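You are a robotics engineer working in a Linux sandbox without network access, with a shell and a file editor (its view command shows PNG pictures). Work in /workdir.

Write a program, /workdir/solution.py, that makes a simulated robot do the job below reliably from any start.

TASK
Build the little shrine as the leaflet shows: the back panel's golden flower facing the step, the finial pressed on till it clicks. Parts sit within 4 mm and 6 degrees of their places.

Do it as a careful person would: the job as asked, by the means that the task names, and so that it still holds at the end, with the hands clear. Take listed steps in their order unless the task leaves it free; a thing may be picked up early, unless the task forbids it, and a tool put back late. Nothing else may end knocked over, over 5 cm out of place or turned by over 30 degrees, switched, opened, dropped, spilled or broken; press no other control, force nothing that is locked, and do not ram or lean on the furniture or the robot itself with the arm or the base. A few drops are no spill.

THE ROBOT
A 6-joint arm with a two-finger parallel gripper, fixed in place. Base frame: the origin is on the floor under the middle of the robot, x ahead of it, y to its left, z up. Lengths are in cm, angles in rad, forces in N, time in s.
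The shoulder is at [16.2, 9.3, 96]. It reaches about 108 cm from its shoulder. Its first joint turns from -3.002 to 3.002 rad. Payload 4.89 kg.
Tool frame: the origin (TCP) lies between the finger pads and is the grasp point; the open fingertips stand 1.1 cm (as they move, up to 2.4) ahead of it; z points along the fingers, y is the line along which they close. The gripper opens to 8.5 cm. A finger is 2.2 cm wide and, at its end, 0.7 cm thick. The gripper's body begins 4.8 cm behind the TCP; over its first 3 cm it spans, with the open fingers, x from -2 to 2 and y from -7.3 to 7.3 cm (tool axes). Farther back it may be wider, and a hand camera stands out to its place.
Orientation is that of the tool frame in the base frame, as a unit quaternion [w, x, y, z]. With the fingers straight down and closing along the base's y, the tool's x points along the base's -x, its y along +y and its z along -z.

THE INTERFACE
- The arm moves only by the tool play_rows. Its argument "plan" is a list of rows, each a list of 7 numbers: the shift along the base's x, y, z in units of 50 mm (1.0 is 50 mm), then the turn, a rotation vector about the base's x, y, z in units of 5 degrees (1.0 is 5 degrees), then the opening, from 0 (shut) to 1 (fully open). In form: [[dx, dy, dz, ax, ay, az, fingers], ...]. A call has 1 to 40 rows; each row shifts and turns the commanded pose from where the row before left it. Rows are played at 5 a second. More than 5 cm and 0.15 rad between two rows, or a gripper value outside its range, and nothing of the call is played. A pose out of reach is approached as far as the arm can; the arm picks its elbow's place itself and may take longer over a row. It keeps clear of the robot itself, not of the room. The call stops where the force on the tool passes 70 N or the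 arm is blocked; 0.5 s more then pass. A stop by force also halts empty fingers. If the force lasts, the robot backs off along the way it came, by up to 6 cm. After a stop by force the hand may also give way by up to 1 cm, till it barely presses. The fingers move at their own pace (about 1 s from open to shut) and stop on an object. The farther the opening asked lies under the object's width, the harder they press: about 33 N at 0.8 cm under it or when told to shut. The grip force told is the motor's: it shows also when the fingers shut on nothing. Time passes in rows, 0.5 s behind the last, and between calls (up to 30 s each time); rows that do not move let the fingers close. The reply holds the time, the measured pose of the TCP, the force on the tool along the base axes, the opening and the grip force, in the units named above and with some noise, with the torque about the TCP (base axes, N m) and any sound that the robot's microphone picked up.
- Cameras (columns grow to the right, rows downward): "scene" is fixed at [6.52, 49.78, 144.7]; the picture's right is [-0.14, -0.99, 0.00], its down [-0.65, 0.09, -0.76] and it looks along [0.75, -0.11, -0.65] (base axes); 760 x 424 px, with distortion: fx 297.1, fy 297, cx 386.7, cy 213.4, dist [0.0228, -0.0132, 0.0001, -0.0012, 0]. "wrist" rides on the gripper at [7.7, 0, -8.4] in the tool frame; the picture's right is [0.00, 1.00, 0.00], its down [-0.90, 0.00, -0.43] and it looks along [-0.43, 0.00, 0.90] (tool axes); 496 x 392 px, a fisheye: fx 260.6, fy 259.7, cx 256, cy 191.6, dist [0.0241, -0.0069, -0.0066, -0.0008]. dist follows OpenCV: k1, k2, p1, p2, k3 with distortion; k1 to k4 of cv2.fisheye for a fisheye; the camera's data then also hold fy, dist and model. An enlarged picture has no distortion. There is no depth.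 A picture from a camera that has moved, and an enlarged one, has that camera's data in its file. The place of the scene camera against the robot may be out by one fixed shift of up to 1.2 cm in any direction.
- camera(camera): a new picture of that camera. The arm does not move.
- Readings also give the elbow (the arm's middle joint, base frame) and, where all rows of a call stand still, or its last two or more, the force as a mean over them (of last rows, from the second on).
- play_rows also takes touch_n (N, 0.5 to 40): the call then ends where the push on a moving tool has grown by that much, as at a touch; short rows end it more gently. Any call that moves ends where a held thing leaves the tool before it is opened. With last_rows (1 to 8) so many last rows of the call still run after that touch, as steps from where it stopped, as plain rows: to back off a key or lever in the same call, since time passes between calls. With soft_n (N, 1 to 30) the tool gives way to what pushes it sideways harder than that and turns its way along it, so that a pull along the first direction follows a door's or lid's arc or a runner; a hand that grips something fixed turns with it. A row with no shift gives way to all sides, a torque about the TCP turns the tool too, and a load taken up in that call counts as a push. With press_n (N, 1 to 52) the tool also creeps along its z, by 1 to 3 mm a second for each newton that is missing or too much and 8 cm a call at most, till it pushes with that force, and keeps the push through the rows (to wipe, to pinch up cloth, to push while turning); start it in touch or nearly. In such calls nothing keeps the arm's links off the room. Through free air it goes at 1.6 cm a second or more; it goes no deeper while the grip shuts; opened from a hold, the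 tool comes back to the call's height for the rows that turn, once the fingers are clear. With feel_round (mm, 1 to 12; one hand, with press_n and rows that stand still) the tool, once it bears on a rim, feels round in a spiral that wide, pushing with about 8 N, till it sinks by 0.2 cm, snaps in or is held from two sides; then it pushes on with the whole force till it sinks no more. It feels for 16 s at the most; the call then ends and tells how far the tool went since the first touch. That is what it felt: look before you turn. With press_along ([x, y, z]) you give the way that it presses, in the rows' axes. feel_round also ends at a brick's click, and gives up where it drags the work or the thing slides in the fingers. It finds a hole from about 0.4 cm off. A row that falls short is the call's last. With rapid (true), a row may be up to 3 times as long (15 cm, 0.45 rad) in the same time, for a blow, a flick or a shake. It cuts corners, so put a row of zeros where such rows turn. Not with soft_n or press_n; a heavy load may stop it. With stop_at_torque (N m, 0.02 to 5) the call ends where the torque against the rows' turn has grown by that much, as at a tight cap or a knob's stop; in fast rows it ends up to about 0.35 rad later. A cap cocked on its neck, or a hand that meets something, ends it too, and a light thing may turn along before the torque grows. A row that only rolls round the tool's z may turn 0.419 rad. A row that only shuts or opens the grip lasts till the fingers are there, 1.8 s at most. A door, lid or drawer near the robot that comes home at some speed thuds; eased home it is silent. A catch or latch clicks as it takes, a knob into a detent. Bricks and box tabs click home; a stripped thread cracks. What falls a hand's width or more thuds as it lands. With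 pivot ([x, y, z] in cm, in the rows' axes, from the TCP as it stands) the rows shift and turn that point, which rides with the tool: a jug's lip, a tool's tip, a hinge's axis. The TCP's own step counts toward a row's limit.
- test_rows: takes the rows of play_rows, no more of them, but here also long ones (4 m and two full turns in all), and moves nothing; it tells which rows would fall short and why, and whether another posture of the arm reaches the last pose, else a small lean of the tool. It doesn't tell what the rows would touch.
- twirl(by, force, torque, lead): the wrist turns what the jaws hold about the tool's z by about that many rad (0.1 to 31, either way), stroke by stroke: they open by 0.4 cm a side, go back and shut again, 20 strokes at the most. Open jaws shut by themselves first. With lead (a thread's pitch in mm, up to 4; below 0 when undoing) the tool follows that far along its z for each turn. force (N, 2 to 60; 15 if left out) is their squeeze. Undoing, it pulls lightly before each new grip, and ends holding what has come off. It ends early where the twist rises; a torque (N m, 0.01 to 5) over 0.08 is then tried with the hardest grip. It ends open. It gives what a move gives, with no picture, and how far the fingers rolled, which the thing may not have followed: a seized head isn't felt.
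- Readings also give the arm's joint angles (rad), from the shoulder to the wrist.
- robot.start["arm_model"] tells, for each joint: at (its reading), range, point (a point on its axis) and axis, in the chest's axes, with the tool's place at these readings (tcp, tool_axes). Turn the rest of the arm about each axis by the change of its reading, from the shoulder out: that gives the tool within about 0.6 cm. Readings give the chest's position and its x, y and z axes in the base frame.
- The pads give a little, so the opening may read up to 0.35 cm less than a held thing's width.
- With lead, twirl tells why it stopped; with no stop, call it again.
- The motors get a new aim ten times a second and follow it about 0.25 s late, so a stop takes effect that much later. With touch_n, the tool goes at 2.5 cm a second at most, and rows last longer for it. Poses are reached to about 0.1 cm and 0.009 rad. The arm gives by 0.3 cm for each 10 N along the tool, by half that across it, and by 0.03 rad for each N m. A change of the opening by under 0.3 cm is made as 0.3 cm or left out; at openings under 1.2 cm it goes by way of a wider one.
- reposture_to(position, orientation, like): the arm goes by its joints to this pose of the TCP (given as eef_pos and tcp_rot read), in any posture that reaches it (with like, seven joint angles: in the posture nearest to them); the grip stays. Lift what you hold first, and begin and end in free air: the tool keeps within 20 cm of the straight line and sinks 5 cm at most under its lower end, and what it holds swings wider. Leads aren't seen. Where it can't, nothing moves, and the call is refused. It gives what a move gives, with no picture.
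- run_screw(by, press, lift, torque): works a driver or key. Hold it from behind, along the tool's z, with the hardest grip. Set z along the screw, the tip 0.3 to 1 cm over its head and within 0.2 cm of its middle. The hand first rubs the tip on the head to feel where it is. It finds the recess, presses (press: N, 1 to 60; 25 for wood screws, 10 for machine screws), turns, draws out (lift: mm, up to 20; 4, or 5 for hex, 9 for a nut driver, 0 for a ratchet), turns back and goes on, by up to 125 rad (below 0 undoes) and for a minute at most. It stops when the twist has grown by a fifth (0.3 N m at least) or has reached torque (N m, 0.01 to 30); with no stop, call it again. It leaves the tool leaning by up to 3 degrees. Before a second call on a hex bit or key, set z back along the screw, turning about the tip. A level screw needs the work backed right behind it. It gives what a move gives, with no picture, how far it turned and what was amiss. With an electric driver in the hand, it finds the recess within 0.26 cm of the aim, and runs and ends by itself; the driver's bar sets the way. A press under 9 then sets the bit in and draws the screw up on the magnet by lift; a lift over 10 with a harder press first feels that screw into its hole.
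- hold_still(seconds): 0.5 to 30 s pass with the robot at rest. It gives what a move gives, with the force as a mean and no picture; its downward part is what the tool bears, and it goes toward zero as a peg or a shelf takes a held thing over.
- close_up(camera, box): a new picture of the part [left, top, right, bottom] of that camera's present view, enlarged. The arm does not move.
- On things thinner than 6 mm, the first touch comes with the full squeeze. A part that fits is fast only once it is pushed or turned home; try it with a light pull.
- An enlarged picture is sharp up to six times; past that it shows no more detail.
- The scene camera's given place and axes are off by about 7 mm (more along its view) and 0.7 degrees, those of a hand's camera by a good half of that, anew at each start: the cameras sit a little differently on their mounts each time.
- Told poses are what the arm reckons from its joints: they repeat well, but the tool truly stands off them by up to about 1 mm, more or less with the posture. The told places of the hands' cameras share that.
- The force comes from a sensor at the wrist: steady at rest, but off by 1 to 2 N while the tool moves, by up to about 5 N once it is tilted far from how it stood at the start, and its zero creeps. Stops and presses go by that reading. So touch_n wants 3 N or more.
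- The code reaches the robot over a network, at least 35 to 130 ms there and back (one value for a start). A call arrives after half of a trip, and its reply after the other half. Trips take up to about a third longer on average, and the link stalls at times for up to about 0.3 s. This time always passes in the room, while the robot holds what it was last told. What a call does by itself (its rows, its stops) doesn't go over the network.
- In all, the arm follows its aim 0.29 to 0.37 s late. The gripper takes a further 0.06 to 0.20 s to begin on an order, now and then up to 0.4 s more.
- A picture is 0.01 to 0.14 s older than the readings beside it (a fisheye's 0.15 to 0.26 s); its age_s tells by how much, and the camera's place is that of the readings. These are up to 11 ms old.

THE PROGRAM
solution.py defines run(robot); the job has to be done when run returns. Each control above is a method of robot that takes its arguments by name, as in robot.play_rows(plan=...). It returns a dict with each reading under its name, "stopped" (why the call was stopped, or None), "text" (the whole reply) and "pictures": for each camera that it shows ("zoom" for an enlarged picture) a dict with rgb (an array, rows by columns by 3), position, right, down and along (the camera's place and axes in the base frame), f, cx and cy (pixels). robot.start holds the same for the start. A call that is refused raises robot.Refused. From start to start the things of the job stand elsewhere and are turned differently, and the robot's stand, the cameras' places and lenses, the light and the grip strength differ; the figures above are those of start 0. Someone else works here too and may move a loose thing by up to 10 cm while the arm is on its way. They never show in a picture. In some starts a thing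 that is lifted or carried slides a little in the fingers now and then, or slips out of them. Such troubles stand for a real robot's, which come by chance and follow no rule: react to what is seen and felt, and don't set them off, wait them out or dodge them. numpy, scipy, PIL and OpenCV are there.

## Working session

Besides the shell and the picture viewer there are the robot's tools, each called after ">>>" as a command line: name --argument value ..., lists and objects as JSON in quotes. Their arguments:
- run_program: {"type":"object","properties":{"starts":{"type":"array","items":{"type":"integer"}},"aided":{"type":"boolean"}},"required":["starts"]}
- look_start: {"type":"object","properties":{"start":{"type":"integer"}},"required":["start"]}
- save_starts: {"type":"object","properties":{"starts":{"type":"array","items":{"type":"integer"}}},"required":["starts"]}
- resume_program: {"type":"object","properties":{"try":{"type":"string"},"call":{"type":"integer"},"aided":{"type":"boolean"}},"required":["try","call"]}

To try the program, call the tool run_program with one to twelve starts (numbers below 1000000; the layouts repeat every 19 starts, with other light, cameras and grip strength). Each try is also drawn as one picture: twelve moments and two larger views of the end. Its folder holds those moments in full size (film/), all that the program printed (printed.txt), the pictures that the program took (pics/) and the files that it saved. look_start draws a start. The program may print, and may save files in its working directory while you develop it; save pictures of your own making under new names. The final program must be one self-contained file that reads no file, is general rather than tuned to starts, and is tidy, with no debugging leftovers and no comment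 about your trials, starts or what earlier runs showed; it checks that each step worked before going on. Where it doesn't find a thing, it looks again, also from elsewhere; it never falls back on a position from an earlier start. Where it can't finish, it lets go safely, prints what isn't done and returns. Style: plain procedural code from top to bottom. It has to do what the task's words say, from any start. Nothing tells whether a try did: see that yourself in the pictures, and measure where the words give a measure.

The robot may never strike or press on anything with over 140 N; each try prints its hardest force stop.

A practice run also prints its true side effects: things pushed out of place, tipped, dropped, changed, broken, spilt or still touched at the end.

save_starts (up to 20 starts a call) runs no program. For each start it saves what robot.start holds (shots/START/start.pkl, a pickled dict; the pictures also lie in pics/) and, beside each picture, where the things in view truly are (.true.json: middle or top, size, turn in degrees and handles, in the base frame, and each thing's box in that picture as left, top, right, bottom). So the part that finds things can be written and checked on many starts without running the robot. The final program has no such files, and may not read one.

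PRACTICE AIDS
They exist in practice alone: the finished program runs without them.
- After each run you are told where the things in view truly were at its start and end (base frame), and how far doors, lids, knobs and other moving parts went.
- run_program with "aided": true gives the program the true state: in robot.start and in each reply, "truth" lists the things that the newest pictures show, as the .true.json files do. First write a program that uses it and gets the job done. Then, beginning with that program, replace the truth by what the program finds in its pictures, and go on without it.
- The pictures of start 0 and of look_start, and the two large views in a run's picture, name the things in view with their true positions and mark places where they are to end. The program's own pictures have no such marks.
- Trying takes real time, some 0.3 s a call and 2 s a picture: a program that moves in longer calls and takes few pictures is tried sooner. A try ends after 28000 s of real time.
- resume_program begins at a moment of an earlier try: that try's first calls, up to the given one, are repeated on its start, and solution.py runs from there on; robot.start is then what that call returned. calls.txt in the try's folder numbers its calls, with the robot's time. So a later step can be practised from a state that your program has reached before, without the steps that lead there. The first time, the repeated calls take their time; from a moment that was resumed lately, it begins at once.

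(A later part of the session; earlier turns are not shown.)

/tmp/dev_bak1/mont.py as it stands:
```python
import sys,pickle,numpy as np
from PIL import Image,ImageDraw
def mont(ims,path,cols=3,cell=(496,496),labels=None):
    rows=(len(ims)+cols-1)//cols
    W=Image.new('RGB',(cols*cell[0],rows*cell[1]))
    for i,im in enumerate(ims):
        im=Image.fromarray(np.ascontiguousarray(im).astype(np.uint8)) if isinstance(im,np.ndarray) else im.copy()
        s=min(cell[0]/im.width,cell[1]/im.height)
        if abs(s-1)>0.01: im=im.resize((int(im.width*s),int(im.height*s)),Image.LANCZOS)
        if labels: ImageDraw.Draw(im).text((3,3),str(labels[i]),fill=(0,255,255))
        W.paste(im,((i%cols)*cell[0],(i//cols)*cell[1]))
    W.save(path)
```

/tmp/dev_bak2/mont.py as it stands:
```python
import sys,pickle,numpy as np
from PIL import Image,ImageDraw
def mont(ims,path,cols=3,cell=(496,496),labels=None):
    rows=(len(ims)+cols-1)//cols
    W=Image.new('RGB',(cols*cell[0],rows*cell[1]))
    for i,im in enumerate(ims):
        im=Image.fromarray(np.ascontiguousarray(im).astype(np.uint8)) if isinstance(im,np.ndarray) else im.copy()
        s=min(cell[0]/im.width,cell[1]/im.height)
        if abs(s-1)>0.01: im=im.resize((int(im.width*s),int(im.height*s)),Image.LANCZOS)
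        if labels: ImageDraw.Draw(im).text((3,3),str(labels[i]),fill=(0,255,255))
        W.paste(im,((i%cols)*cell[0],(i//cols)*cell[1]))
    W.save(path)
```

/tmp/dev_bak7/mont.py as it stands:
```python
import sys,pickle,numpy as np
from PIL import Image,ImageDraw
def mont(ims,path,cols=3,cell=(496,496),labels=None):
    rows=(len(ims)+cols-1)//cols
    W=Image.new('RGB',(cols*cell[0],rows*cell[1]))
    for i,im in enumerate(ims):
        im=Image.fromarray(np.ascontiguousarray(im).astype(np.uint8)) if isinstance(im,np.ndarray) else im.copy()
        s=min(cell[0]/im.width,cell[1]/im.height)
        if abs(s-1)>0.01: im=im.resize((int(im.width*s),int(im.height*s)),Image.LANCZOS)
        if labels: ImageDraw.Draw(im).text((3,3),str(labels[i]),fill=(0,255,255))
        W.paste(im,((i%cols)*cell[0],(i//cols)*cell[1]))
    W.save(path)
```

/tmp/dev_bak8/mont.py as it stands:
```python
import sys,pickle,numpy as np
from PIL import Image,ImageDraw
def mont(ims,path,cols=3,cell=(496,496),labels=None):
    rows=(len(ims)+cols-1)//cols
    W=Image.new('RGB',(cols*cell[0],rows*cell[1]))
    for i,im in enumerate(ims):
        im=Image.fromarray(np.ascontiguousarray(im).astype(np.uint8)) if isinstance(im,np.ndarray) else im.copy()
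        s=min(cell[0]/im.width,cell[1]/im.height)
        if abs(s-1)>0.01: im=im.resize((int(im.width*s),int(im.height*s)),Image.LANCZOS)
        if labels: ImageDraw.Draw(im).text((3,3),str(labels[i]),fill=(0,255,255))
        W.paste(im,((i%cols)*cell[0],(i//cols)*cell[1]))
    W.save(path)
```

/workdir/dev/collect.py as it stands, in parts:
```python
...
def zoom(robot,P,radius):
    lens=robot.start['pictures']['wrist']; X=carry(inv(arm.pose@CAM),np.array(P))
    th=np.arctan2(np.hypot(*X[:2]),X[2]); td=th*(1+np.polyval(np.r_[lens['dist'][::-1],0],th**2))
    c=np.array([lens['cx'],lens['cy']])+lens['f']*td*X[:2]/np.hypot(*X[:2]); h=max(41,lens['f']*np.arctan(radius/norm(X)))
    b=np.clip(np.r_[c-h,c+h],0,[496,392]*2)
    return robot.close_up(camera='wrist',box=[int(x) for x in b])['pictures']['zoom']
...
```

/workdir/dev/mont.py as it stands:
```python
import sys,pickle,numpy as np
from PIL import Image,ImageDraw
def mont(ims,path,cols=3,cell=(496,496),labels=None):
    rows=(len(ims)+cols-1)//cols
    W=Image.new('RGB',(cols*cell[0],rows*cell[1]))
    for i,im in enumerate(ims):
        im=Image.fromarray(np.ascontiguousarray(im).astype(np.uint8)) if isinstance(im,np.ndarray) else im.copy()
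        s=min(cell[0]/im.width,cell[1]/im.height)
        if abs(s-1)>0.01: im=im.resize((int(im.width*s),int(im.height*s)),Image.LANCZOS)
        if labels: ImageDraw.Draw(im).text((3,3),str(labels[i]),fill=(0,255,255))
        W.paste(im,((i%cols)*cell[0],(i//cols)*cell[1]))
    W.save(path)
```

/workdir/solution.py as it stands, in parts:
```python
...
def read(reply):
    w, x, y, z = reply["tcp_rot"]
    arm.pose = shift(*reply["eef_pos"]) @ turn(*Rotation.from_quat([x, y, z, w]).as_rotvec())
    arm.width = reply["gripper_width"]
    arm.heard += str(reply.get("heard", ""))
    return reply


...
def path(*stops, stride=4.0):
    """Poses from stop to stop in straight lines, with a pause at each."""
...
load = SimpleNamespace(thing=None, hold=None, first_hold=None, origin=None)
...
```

>>> run_program --starts '[7001,7002,7003,7004,7005,7006,7007,7008,7009,7010]'

```text
start 7001: the program ran to its end; ended at 449 s after 255 calls; force stops 0; side effects: none; picture: runs/042_start7001/film.png
truly, at the start (base frame, cm): shrine plinth middle [67.8, 8.8, 75.5], turned -31.0 degrees; shrine pillar middle [43.1, 28.4, 80.9], turned -47.0 degrees; shrine pillar middle [46.2, 25.1, 80.9], turned -47.0 degrees; shrine pillar middle [49.3, 21.8, 80.9], turned -47.0 degrees; shrine pillar middle [52.3, 18.5, 80.9], turned -47.0 degrees; green side rail middle [38.8, 20.6, 76.9], turned 43.0 degrees; green side rail middle [44.3, 14.7, 76.9], turned 43.0 degrees; painted back panel middle [53.6, 28.9, 79.4], turned -47.0 degrees; shrine roof middle [86.4, -8.8, 76.6], turned -41.0 degrees; square tower tier middle [73.2, -14.5, 75.9], turned -41.0 degrees; ribbed tower dome middle [78.2, -18.9, 76.2], turned -41.0 degrees; small tower finial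 middle [82.7, -22.9, 76.3], turned -41.0 degrees
truly, at the end (base frame, cm): shrine plinth middle [67.8, 8.8, 75.5], turned -31.0 degrees; shrine pillar middle [77.2, 10.3, 82.0], turned -47.0 degrees; shrine pillar middle [64.8, 17.8, 82.0], turned -47.0 degrees; shrine pillar middle [71.8, 1.4, 82.1], turned -47.0 degrees; shrine pillar middle [59.4, 8.8, 82.1], turned -47.0 degrees; green side rail middle [74.5, 5.8, 78.0], turned 59.0 degrees; green side rail middle [62.1, 13.2, 78.0], turned 59.0 degrees; painted back panel middle [71.0, 14.0, 80.5], turned -31.0 degrees; shrine roof middle [68.3, 9.5, 88.6], turned -31.0 degrees; square tower tier middle [68.4, 9.5, 91.2], turned -31.0 degrees; ribbed tower dome middle [68.4, 9.5, 93.4], turned -42.0 degrees; small tower finial middle [68.4, 9.5, 96.1], turned -41.0 degrees; shrine roof tray middle [83.2, -12.4, 74.6], turned -41.0 degrees; shrine pillar tray middle [46.7, 22.4, 74.9], turned -47.0 degrees
The shrine is built.

start 7002: the program ran to its end; ended at 467 s after 264 calls; force stops 0; side effects: none; picture: runs/042_start7002/film.png
truly, at the start (base frame, cm): shrine plinth middle [88.4, 14.2, 75.5], turned -56.0 degrees; shrine pillar middle [64.3, 36.3, 80.9], turned -41.0 degrees; shrine pillar middle [67.7, 33.4, 80.9], turned -41.0 degrees; shrine pillar middle [71.1, 30.5, 80.9], turned -41.0 degrees; shrine pillar middle [74.5, 27.5, 80.9], turned -41.0 degrees; green side rail middle [60.8, 28.1, 76.9], turned 49.0 degrees; green side rail middle [66.9, 22.9, 76.9], turned 49.0 degrees; painted back panel middle [74.6, 38.0, 79.4], turned -41.0 degrees; shrine roof middle [111.2, -3.7, 76.6], turned -56.0 degrees; square tower tier middle [97.0, -5.8,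 75.9], turned -56.0 degrees; ribbed tower dome middle [100.7, -11.4, 76.2], turned -56.0 degrees; small tower finial middle [104.1, -16.4, 76.3], turned -56.0 degrees; shrine pillar tray middle [68.4, 30.8, 74.9], turned -41.0 degrees
truly, at the end (base frame, cm): shrine plinth middle [88.4, 14.2, 75.5], turned -56.0 degrees; shrine pillar middle [97.5, 11.7, 82.0], turned -40.0 degrees; shrine pillar middle [89.4, 23.5, 82.0], turned -41.0 degrees; shrine pillar middle [88.9, 5.8, 82.1], turned -41.0 degrees; shrine pillar middle [80.8, 17.7, 82.1], turned -40.0 degrees; green side rail middle [93.2, 8.7, 78.0], turned 34.0 degrees; green side rail middle [85.1, 20.6, 78.0], turned 34.0 degrees; painted back panel middle [93.5, 17.6, 80.5], turned -56.0 degrees; shrine roof middle [89.2, 14.7, 88.6], turned -56.0 degrees; square tower tier middle [89.2, 14.6, 91.2], turned -56.0 degrees; ribbed tower dome middle [89.2, 14.6, 93.4], turned -56.0 degrees; small tower finial middle [89.2, 14.6, 96.1], turned -56.0 degrees; shrine pillar tray middle [68.4, 30.8, 74.9], turned -41.0 degrees; shrine roof tray middle [107.3, -6.4, 74.6], turned -56.0 degrees
The shrine is built.

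start 7003: the program ran to its end; ended at 469 s after 257 calls; force stops 0; side effects: none; picture: runs/042_start7003/film.png
truly, at the start (base frame, cm): shrine plinth middle [88.9, 9.0, 75.5], turned -48.0 degrees; shrine pillar middle [64.6, 29.7, 80.9], turned -47.0 degrees; shrine pillar middle [67.7, 26.4, 80.9], turned -47.0 degrees; shrine pillar middle [70.7, 23.1, 80.9], turned -47.0 degrees; shrine pillar middle [73.8, 19.9, 80.9], turned -47.0 degrees; green side rail middle [60.3, 21.9, 76.9], turned 43.0 degrees; green side rail middle [65.7, 16.0, 76.9], turned 43.0 degrees; painted back panel middle [75.0, 30.3, 79.4], turned -47.0 degrees; shrine roof middle [108.8, -5.4, 76.6], turned -40.0 degrees; square tower tier middle [95.7, -11.5, 75.9], turned -40.0 degrees; ribbed tower dome middle [100.9, -15.7, 76.2], turned -40.0 degrees; small tower finial middle [105.5, -19.6, 76.3], turned -40.0 degrees; shrine pillar tray middle [68.1, 23.7, 74.9], turned -47.0 degrees
truly, at the end (base frame, cm): shrine plinth middle [88.9, 9.0, 75.5], turned -48.0 degrees; shrine pillar middle [98.2, 7.8, 82.0], turned -41.0 degrees; shrine pillar middle [88.6, 18.4, 82.0], turned -47.0 degrees; shrine pillar middle [90.5, 0.8, 82.1], turned -46.0 degrees; shrine pillar middle [80.9, 11.4, 82.1], turned -47.0 degrees; green side rail middle [94.4, 4.3, 78.0], turned 42.0 degrees; green side rail middle [84.7, 14.9, 78.0], turned 42.0 degrees; painted back panel middle [93.4, 13.1, 80.5], turned -48.0 degrees; shrine roof middle [89.6, 9.7, 88.6], turned -48.0 degrees; square tower tier middle [89.6, 9.7, 91.2], turned -48.0 degrees; ribbed tower dome middle [89.7, 9.7, 93.4], turned -40.0 degrees; small tower finial middle [89.7, 9.7,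 96.1], turned -24.0 degrees; shrine pillar tray middle [68.1, 23.7, 74.9], turned -47.0 degrees; shrine roof tray middle [105.7, -9.1, 74.6], turned -40.0 degrees
The shrine is built.

start 7004: the program ran to its end; ended at 474 s after 256 calls; force stops 0; side effects: none; picture: runs/042_start7004/film.png
truly, at the start (base frame, cm): shrine plinth middle [83.9, 14.6, 75.5], turned -49.0 degrees; shrine pillar middle [56.2, 35.5, 80.9], turned -41.0 degrees; shrine pillar middle [59.7, 32.5, 80.9], turned -41.0 degrees; shrine pillar middle [63.1, 29.6, 80.9], turned -41.0 degrees; shrine pillar middle [66.5, 26.6, 80.9], turned -41.0 degrees; green side rail middle [52.8, 27.2, 76.9], turned 49.0 degrees; green side rail middle [58.8, 22.0, 76.9], turned 49.0 degrees; painted back panel middle [66.6, 37.1, 79.4], turned -41.0 degrees; shrine roof middle [103.6, -1.0, 76.6], turned -44.0 degrees; square tower tier middle [90.2, -6.2, 75.9], turned -44.0 degrees; ribbed tower dome middle [95.0, -10.8, 76.2], turned -44.0 degrees; small tower finial middle [99.4, -15.0, 76.3], turned -44.0 degrees
truly, at the end (base frame, cm): shrine plinth middle [83.9, 14.5, 75.5], turned -49.0 degrees; shrine pillar middle [93.2, 13.1, 82.0], turned -40.0 degrees; shrine pillar middle [83.9, 24.0, 82.0], turned -41.0 degrees; shrine pillar middle [85.3, 6.3, 82.1], turned -41.0 degrees; shrine pillar middle [76.0, 17.2, 82.1], turned -41.0 degrees; green side rail middle [89.3, 9.6, 78.0], turned 41.0 degrees; green side rail middle [79.9, 20.6, 78.0], turned 41.0 degrees; painted back panel middle [88.5, 18.5, 80.5], turned -49.0 degrees; shrine roof middle [84.6, 15.1, 88.6], turned -49.0 degrees; square tower tier middle [84.6, 15.1, 91.2], turned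 -49.0 degrees; ribbed tower dome middle [84.6, 15.2, 93.4], turned -43.0 degrees; small tower finial middle [84.6, 15.2, 96.1], turned -43.0 degrees; shrine roof tray middle [100.3, -4.5, 74.6], turned -44.0 degrees; shrine pillar tray middle [60.4, 29.9, 74.9], turned -41.0 degrees
The shrine is built.

start 7005: the program ran to its end; ended at 473 s after 264 calls; force stops 0; side effects: none; picture: runs/042_start7005/film.png
truly, at the start (base frame, cm): shrine plinth middle [80.9, -0.3, 75.5], turned -45.0 degrees; shrine pillar middle [57.7, 21.8, 80.9], turned -44.0 degrees; shrine pillar middle [61.0, 18.7, 80.9], turned -44.0 degrees; shrine pillar middle [64.2, 15.6, 80.9], turned -44.0 degrees; shrine pillar middle [67.5, 12.5, 80.9], turned -44.0 degrees; green side rail middle [53.8, 13.7, 76.9], turned 46.0 degrees; green side rail middle [59.6, 8.2, 76.9], turned 46.0 degrees; painted back panel middle [68.1, 22.9, 79.4], turned -44.0 degrees; shrine roof middle [100.3, -15.0, 76.6], turned -40.0 degrees; square tower tier middle [87.2, -21.0, 75.9], turned -40.0 degrees; ribbed tower dome middle [92.4, -25.3, 76.2], turned -40.0 degrees; small tower finial middle [97.0, -29.1, 76.3], turned -40.0 degrees; shrine pillar tray middle [61.6, 16.0, 74.9], turned -44.0 degrees
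truly, at the end (base frame, cm): shrine plinth middle [80.9, -0.3, 75.5], turned -45.0 degrees; shrine pillar middle [90.3, -1.1, 82.0], turned -44.0 degrees; shrine pillar middle [80.1, 9.0, 82.0], turned -43.0 degrees; shrine pillar middle [82.9, -8.4, 82.1], turned -43.0 degrees; shrine pillar middle [72.8, 1.7, 82.1], turned -43.0 degrees; green side rail middle [86.6, -4.8, 78.0], turned 45.0 degrees; green side rail middle [76.4, 5.4, 78.0], turned 44.0 degrees; painted back panel middle [85.2, 4.0, 80.5], turned -45.0 degrees; shrine roof middle [81.5, 0.2, 88.6], turned -45.0 degrees; square tower tier middle [81.5, 0.2, 91.2], turned -45.0 degrees; ribbed tower dome middle [81.5, 0.2, 93.4], turned -39.0 degrees; small tower finial middle [81.5, 0.2, 96.1], turned -40.0 degrees; shrine pillar tray middle [61.6, 16.0, 74.9], turned -43.0 degrees; shrine roof tray middle [97.2, -18.7, 74.6], turned -40.0 degrees
The shrine is built.

start 7006: the program ran to its end; ended at 466 s after 265 calls; force stops 0; side effects: none; picture: runs/042_start7006/film.png
truly, at the start (base frame, cm): shrine plinth middle [70.0, 11.1, 75.5], turned -30.0 degrees; shrine pillar middle [48.3, 33.8, 80.9], turned -45.0 degrees; shrine pillar middle [51.4, 30.6, 80.9], turned -45.0 degrees; shrine pillar middle [54.6, 27.4, 80.9], turned -45.0 degrees; shrine pillar middle [57.8, 24.2, 80.9], turned -45.0 degrees; green side rail middle [44.2, 25.8, 76.9], turned 45.0 degrees; green side rail middle [49.9, 20.2, 76.9], turned 45.0 degrees; painted back panel middle [58.7, 34.6, 79.4], turned -45.0 degrees; shrine roof middle [92.8, -5.6, 76.6], turned -53.0 degrees; square tower tier middle [78.6, -8.4, 75.9], turned -53.0 degrees; ribbed tower dome middle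 [82.7, -13.8, 76.2], turned -53.0 degrees; small tower finial middle [86.3, -18.6, 76.3], turned -53.0 degrees; shrine pillar tray middle [52.0, 27.9, 74.9], turned -45.0 degrees; shrine roof tray middle [88.9, -8.5, 74.6], turned -53.0 degrees
truly, at the end (base frame, cm): shrine plinth middle [70.0, 11.1, 75.5], turned -30.0 degrees; shrine pillar middle [79.2, 12.7, 82.0], turned -45.0 degrees; shrine pillar middle [66.8, 20.0, 82.0], turned -45.0 degrees; shrine pillar middle [74.0, 3.8, 82.1], turned -45.0 degrees; shrine pillar middle [61.6, 11.1, 82.1], turned -45.0 degrees; green side rail middle [76.6, 8.2, 78.0], turned 60.0 degrees; green side rail middle [64.2, 15.5, 78.0], turned 60.0 degrees; painted back panel middle [73.0, 16.4, 80.5], turned -30.0 degrees; shrine roof middle [70.3, 11.9, 88.6], turned -30.0 degrees; square tower tier middle [70.3, 11.9, 91.2], turned -30.0 degrees; ribbed tower dome middle [70.3, 11.9, 93.4], turned -37.0 degrees; small tower finial middle [70.3, 11.9, 96.1], turned -53.0 degrees; shrine roof tray middle [88.9, -8.5, 74.6], turned -53.0 degrees; shrine pillar tray middle [52.0, 27.9, 74.9], turned -45.0 degrees
The shrine is built.

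start 7007: the program ran to its end; ended at 446 s after 258 calls; force stops 0; side effects: none; picture: runs/042_start7007/film.png
truly, at the start (base frame, cm): shrine plinth middle [77.5, 13.9, 75.5], turned -48.0 degrees; shrine pillar middle [55.3, 33.8, 80.9], turned -45.0 degrees; shrine pillar middle [58.5, 30.6, 80.9], turned -45.0 degrees; shrine pillar middle [61.7, 27.4, 80.9], turned -45.0 degrees; shrine pillar middle [64.9, 24.2, 80.9], turned -45.0 degrees; green side rail middle [51.3, 25.8, 76.9], turned 45.0 degrees; green side rail middle [56.9, 20.2, 76.9], turned 45.0 degrees; painted back panel middle [65.8, 34.6, 79.4], turned -45.0 degrees; shrine roof middle [98.9, -3.3, 76.6], turned -44.0 degrees; square tower tier middle [85.4, -8.3, 75.9], turned -44.0 degrees; ribbed tower dome middle [90.2, -13.0, 76.2], turned -44.0 degrees; small tower finial middle [94.5, -17.1, 76.3], turned -44.0 degrees; shrine pillar tray middle [59.0, 27.9, 74.9], turned -45.0 degrees
truly, at the end (base frame, cm): shrine plinth middle [77.5, 13.9, 75.5], turned -48.0 degrees; shrine pillar middle [86.8, 12.7, 82.0], turned -45.0 degrees; shrine pillar middle [77.2, 23.4, 82.1], turned -45.0 degrees; shrine pillar middle [79.1, 5.7, 82.1], turned -45.0 degrees; shrine pillar middle [69.4, 16.4, 82.1], turned -45.0 degrees; green side rail middle [83.0, 9.2, 78.0], turned 42.0 degrees; green side rail middle [73.2, 19.9, 78.0], turned 42.0 degrees; painted back panel middle [82.0, 18.0, 80.5], turned -48.0 degrees; shrine roof middle [78.1, 14.5, 88.6], turned -48.0 degrees; square tower tier middle [78.1, 14.4, 91.2], turned -48.0 degrees; ribbed tower dome middle [78.1, 14.4, 93.4], turned -44.0 degrees; small tower finial middle [78.1, 14.4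, 96.1], turned -44.0 degrees; shrine pillar tray middle [59.0, 27.9, 74.9], turned -45.0 degrees; shrine roof tray middle [95.5, -6.7, 74.6], turned -44.0 degrees
The shrine is built.

start 7008: the program ran to its end; ended at 470 s after 260 calls; force stops 0; side effects: none; picture: runs/042_start7008/film.png
truly, at the start (base frame, cm): shrine plinth middle [78.6, 13.3, 75.5], turned -36.0 degrees; shrine pillar middle [53.5, 32.8, 80.9], turned -40.0 degrees; shrine pillar middle [56.9, 29.9, 80.9], turned -40.0 degrees; shrine pillar middle [60.4, 27.0, 80.9], turned -40.0 degrees; shrine pillar middle [63.8, 24.1, 80.9], turned -40.0 degrees; green side rail middle [50.1, 24.5, 76.9], turned 50.0 degrees; green side rail middle [56.2, 19.4, 76.9], turned 50.0 degrees; painted back panel middle [63.8, 34.6, 79.4], turned -40.0 degrees; shrine roof middle [98.1, -6.0, 76.6], turned -29.0 degrees; square tower tier middle [86.3, -14.3, 75.9], turned -29.0 degrees; ribbed tower dome middle [92.1, -17.5, 76.2], turned -29.0 degrees; small tower finial middle [97.4, -20.5, 76.3], turned -29.0 degrees
truly, at the end (base frame, cm): shrine plinth middle [78.6, 13.3, 75.5], turned -36.0 degrees; shrine pillar middle [88.0, 14.1, 82.0], turned -40.0 degrees; shrine pillar middle [76.3, 22.5, 82.0], turned -40.0 degrees; shrine pillar middle [81.9, 5.6, 82.1], turned -40.0 degrees; shrine pillar middle [70.2, 14.1, 82.1], turned -40.0 degrees; green side rail middle [84.9, 9.8, 78.0], turned 54.0 degrees; green side rail middle [73.3, 18.2, 78.0], turned 54.0 degrees; painted back panel middle [82.2, 18.3, 80.5], turned -36.0 degrees; shrine roof middle [79.1, 14.0, 88.6], turned -36.0 degrees; square tower tier middle [79.1, 14.0, 91.2], turned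 -36.0 degrees; ribbed tower dome middle [79.1, 13.9, 93.4], turned -28.0 degrees; small tower finial middle [79.1, 13.9, 96.1], turned -28.0 degrees; shrine roof tray middle [95.7, -10.2, 74.6], turned -29.0 degrees; shrine pillar tray middle [57.7, 27.3, 74.9], turned -40.0 degrees
The shrine is built.

start 7009: the program ran to its end; ended at 465 s after 250 calls; force stops 0; side effects: none; picture: runs/042_start7009/film.png
truly, at the start (base frame, cm): shrine plinth middle [82.5, 2.1, 75.5], turned -35.0 degrees; shrine pillar middle [57.4, 22.2, 80.9], turned -43.0 degrees; shrine pillar middle [60.7, 19.1, 80.9], turned -43.0 degrees; shrine pillar middle [64.0, 16.1, 80.9], turned -43.0 degrees; shrine pillar middle [67.4, 13.0, 80.9], turned -43.0 degrees; green side rail middle [53.7, 14.0, 76.9], turned 47.0 degrees; green side rail middle [59.6, 8.6, 76.9], turned 47.0 degrees; painted back panel middle [67.8, 23.5, 79.4], turned -43.0 degrees; shrine roof middle [104.1, -15.1, 76.6], turned -37.0 degrees; square tower tier middle [91.3, -21.7, 75.9], turned -37.0 degrees; ribbed tower dome middle [96.6, -25.7, 76.2], turned -37.0 degrees; small tower finial middle [101.4, -29.4, 76.3], turned -37.0 degrees
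truly, at the end (base frame, cm): shrine plinth middle [82.5, 2.1, 75.5], turned -35.0 degrees; shrine pillar middle [91.9, 3.0, 82.0], turned -43.0 degrees; shrine pillar middle [80.1, 11.2, 82.0], turned -42.0 degrees; shrine pillar middle [85.9, -5.5, 82.1], turned -43.0 degrees; shrine pillar middle [74.1, 2.8, 82.0], turned -43.0 degrees; green side rail middle [88.9, -1.3, 78.0], turned 55.0 degrees; green side rail middle [77.1, 7.0, 78.0], turned 55.0 degrees; painted back panel middle [86.0, 7.1, 80.5], turned -35.0 degrees; shrine roof middle [83.0, 2.8, 88.6], turned -35.0 degrees; square tower tier middle [83.0, 2.8, 91.2], turned -35.0 degrees; ribbed tower dome middle [83.0, 2.8, 93.4], turned -38.0 degrees; small tower finial middle [83.0, 2.8, 96.1], turned -24.0 degrees; shrine pillar tray middle [61.4, 16.5, 74.9], turned -43.0 degrees; shrine roof tray middle [101.2, -18.9, 74.6], turned -37.0 degrees
The shrine is built.

start 7010: the program ran to its end; ended at 451 s after 257 calls; force stops 0; side effects: none; picture: runs/042_start7010/film.png
truly, at the start (base frame, cm): shrine plinth middle [82.6, 8.0, 75.5], turned -44.0 degrees; shrine pillar middle [56.5, 27.6, 80.9], turned -40.0 degrees; shrine pillar middle [60.0, 24.7, 80.9], turned -40.0 degrees; shrine pillar middle [63.4, 21.9, 80.9], turned -40.0 degrees; shrine pillar middle [66.9, 19.0, 80.9], turned -40.0 degrees; green side rail middle [53.2, 19.3, 76.9], turned 50.0 degrees; green side rail middle [59.3, 14.2, 76.9], turned 50.0 degrees; painted back panel middle [66.8, 29.4, 79.4], turned -40.0 degrees; shrine roof middle [104.2, -6.6, 76.6], turned -47.0 degrees; square tower tier middle [90.5, -11.0, 75.9], turned -47.0 degrees; ribbed tower dome middle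 [95.0, -15.9, 76.2], turned -47.0 degrees; small tower finial middle [99.1, -20.3, 76.3], turned -47.0 degrees
truly, at the end (base frame, cm): shrine plinth middle [82.6, 8.0, 75.5], turned -44.0 degrees; shrine pillar middle [92.0, 7.3, 82.0], turned -37.0 degrees; shrine pillar middle [81.7, 17.4, 82.0], turned -39.0 degrees; shrine pillar middle [84.7, -0.1, 82.1], turned -36.0 degrees; shrine pillar middle [74.4, 9.9, 82.1], turned -40.0 degrees; green side rail middle [88.3, 3.5, 78.0], turned 46.0 degrees; green side rail middle [78.1, 13.6, 78.0], turned 46.0 degrees; painted back panel middle [86.8, 12.3, 80.5], turned -44.0 degrees; shrine roof middle [83.1, 8.6, 88.6], turned -44.0 degrees; square tower tier middle [83.1, 8.7, 91.2], turned -44.0 degrees; ribbed tower dome middle [83.1, 8.7, 93.4], turned -48.0 degrees; small tower finial middle [83.1, 8.7, 96.1], turned -52.0 degrees; shrine pillar tray middle [60.7, 22.1, 74.9], turned -40.0 degrees; shrine roof tray middle [100.7, -9.9, 74.6], turned -47.0 degrees
The shrine is built.
```

```bash
cd /workdir; cp solution.py dev/solution_042.py; cat > /tmp/m.py <<'E'
import numpy as np,glob,json,sys
sys.path.insert(0,'/workdir/dev')
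from mont import *
D={7001:"67.8 8.8 -31 77.2 10.3 64.8 17.8 71.8 1.4 59.4 8.8 74.5 5.8 62.1 13.2 71.0 14.0 68.3 9.5 68.4 9.5 68.4 9.5 68.4 9.5",
7002:"88.4 14.2 -56 97.5 11.7 89.4 23.5 88.9 5.8 80.8 17.7 93.2 8.7 85.1 20.6 93.5 17.6 89.2 14.7 89.2 14.6 89.2 14.6 89.2 14.6",
7003:"88.9 9.0 -48 98.2 7.8 88.6 18.4 90.5 0.8 80.9 11.4 94.4 4.3 84.7 14.9 93.4 13.1 89.6 9.7 89.6 9.7 89.7 9.7 89.7 9.7",
7004:"83.9 14.5 -49 93.2 13.1 83.9 24.0 85.3 6.3 76.0 17.2 89.3 9.6 79.9 20.6 88.5 18.5 84.6 15.1 84.6 15.1 84.6 15.2 84.6 15.2",
7005:"80.9 -0.3 -45 90.3 -1.1 80.1 9.0 82.9 -8.4 72.8 1.7 86.6 -4.8 76.4 5.4 85.2 4.0 81.5 0.2 81.5 0.2 81.5 0.2 81.5 0.2",
7006:"70.0 11.1 -30 79.2 12.7 66.8 20.0 74.0 3.8 61.6 11.1 76.6 8.2 64.2 15.5 73.0 16.4 70.3 11.9 70.3 11.9 70.3 11.9 70.3 11.9",
7007:"77.5 13.9 -48 86.8 12.7 77.2 23.4 79.1 5.7 69.4 16.4 83.0 9.2 73.2 19.9 82.0 18.0 78.1 14.5 78.1 14.4 78.1 14.4 78.1 14.4",
7008:"78.6 13.3 -36 88.0 14.1 76.3 22.5 81.9 5.6 70.2 14.1 84.9 9.8 73.3 18.2 82.2 18.3 79.1 14.0 79.1 14.0 79.1 13.9 79.1 13.9",
7009:"82.5 2.1 -35 91.9 3.0 80.1 11.2 85.9 -5.5 74.1 2.8 88.9 -1.3 77.1 7.0 86.0 7.1 83.0 2.8 83.0 2.8 83.0 2.8 83.0 2.8",
7010:"82.6 8.0 -44 92.0 7.3 81.7 17.4 84.7 -0.1 74.4 9.9 88.3 3.5 78.1 13.6 86.8 12.3 83.1 8.6 83.1 8.7 83.1 8.7 83.1 8.7"}
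N=np.array([7.2+5.2j,-7.2+5.2j,7.2-5.2j,-7.2-5.2j,7.2,-7.2,5.2j,0,0,0,0]); ims=[]
for s,t in D.items():
    v=np.array(t.split(),float); P=(v[3::2]+1j*v[4::2]-v[0]-1j*v[1])*np.exp(-1j*np.radians(v[2]))-.9j
    F=sorted(glob.glob(f'/workdir/runs/042_start{s}/pics/*zoom.json')); A=np.array([json.load(open(f))['along'] for f in F])
    srch=((abs(np.degrees(np.arccos(-A[:,2]))-37.5)<.8)&(np.degrees(np.arctan2(A[:,1],A[:,0]))>30)).sum()
    print(s,'worst offset mm',round(10*abs(P-N).max(),1),'fallen-search views',srch)
    ims.append(Image.open(F[-4][:-4]+'png').convert('RGB').rotate(180))
mont(ims,'/tmp/a.png',5,cell=(300,300),labels=list(D))
E
python /tmp/m.py; cmp solution.py runs/042_start7001/solution.py && echo same
```

```text
7001 worst offset mm 1.5 fallen-search views 0
7002 worst offset mm 1.2 fallen-search views 0
7003 worst offset mm 1.6 fallen-search views 0
7004 worst offset mm 1.4 fallen-search views 0
7005 worst offset mm 1.4 fallen-search views 0
7006 worst offset mm 1.5 fallen-search views 0
7007 worst offset mm 1.6 fallen-search views 0
7008 worst offset mm 1.3 fallen-search views 0
7009 worst offset mm 1.0 fallen-search views 0
7010 worst offset mm 1.8 fallen-search views 0
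same
```

View /tmp/a.png

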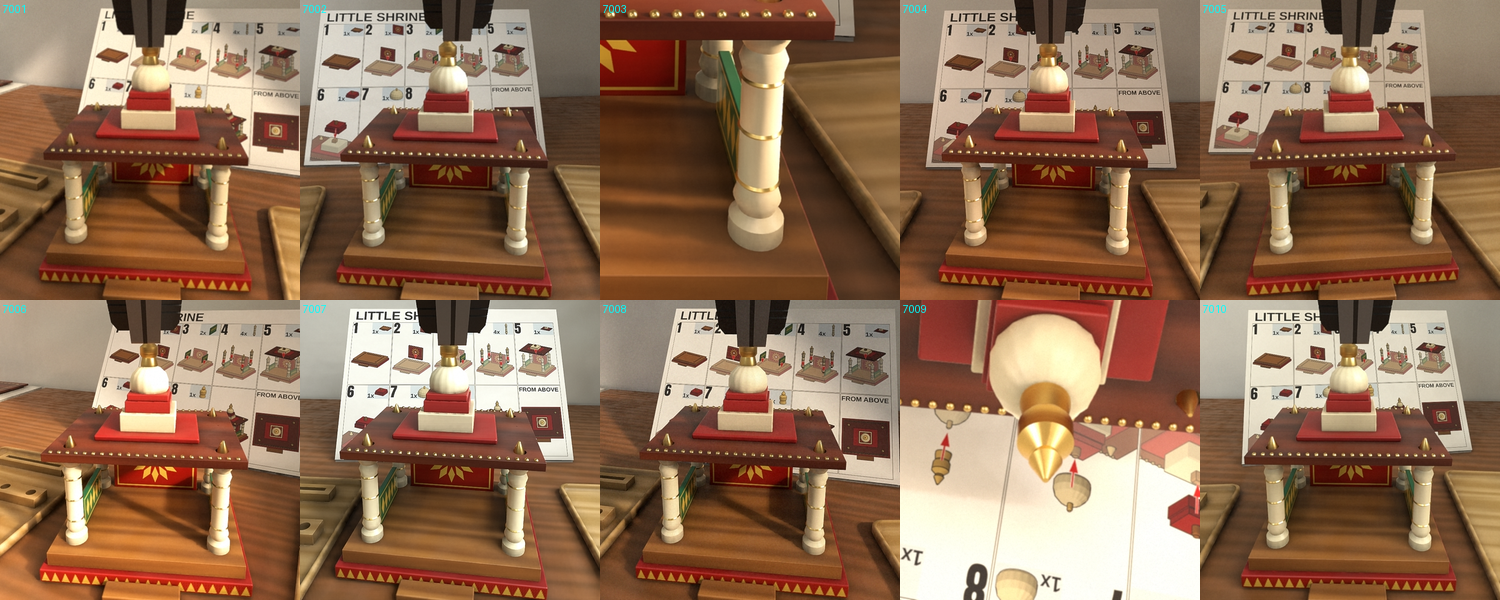

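```bash
cd /workdir && python - <<'E'
import sys,glob,ast,re; sys.path.insert(0,'dev')
from mont import *
mont([Image.open(sorted(glob.glob(f'runs/042_start{s}/pics/*zoom.png'))[i]).convert('RGB').rotate(180) for s,i in ((7003,-5),(7009,-3))],'/tmp/a.png',2,cell=(350,350),labels=[7003,7009])
s=open('solution.py').read(); t=ast.parse(s)
names=[n.name for n in t.body if isinstance(n,(ast.FunctionDef,ast.ClassDef))]
print('unused:',[n for n in names if n!='run' and len(re.findall(r'\b'+n+r'\b',s))<2])
print('leftovers:',re.findall(r'\bopen\(|truth|pickle|imwrite|TODO|trial|practice',s))
E
cmp solution.py runs/042_start7010/solution.py && echo unchanged
```

```text
unused: []
leftovers: []
unchanged
```

View /tmp/a.png

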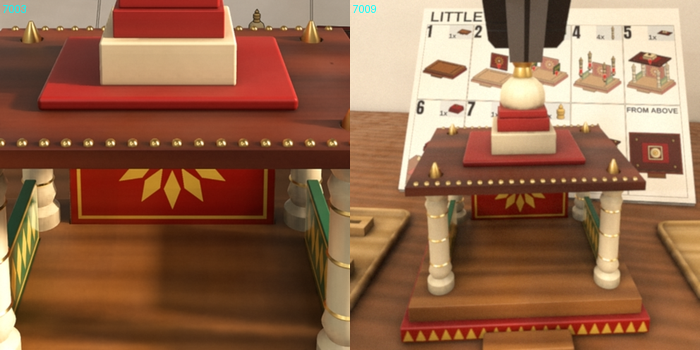

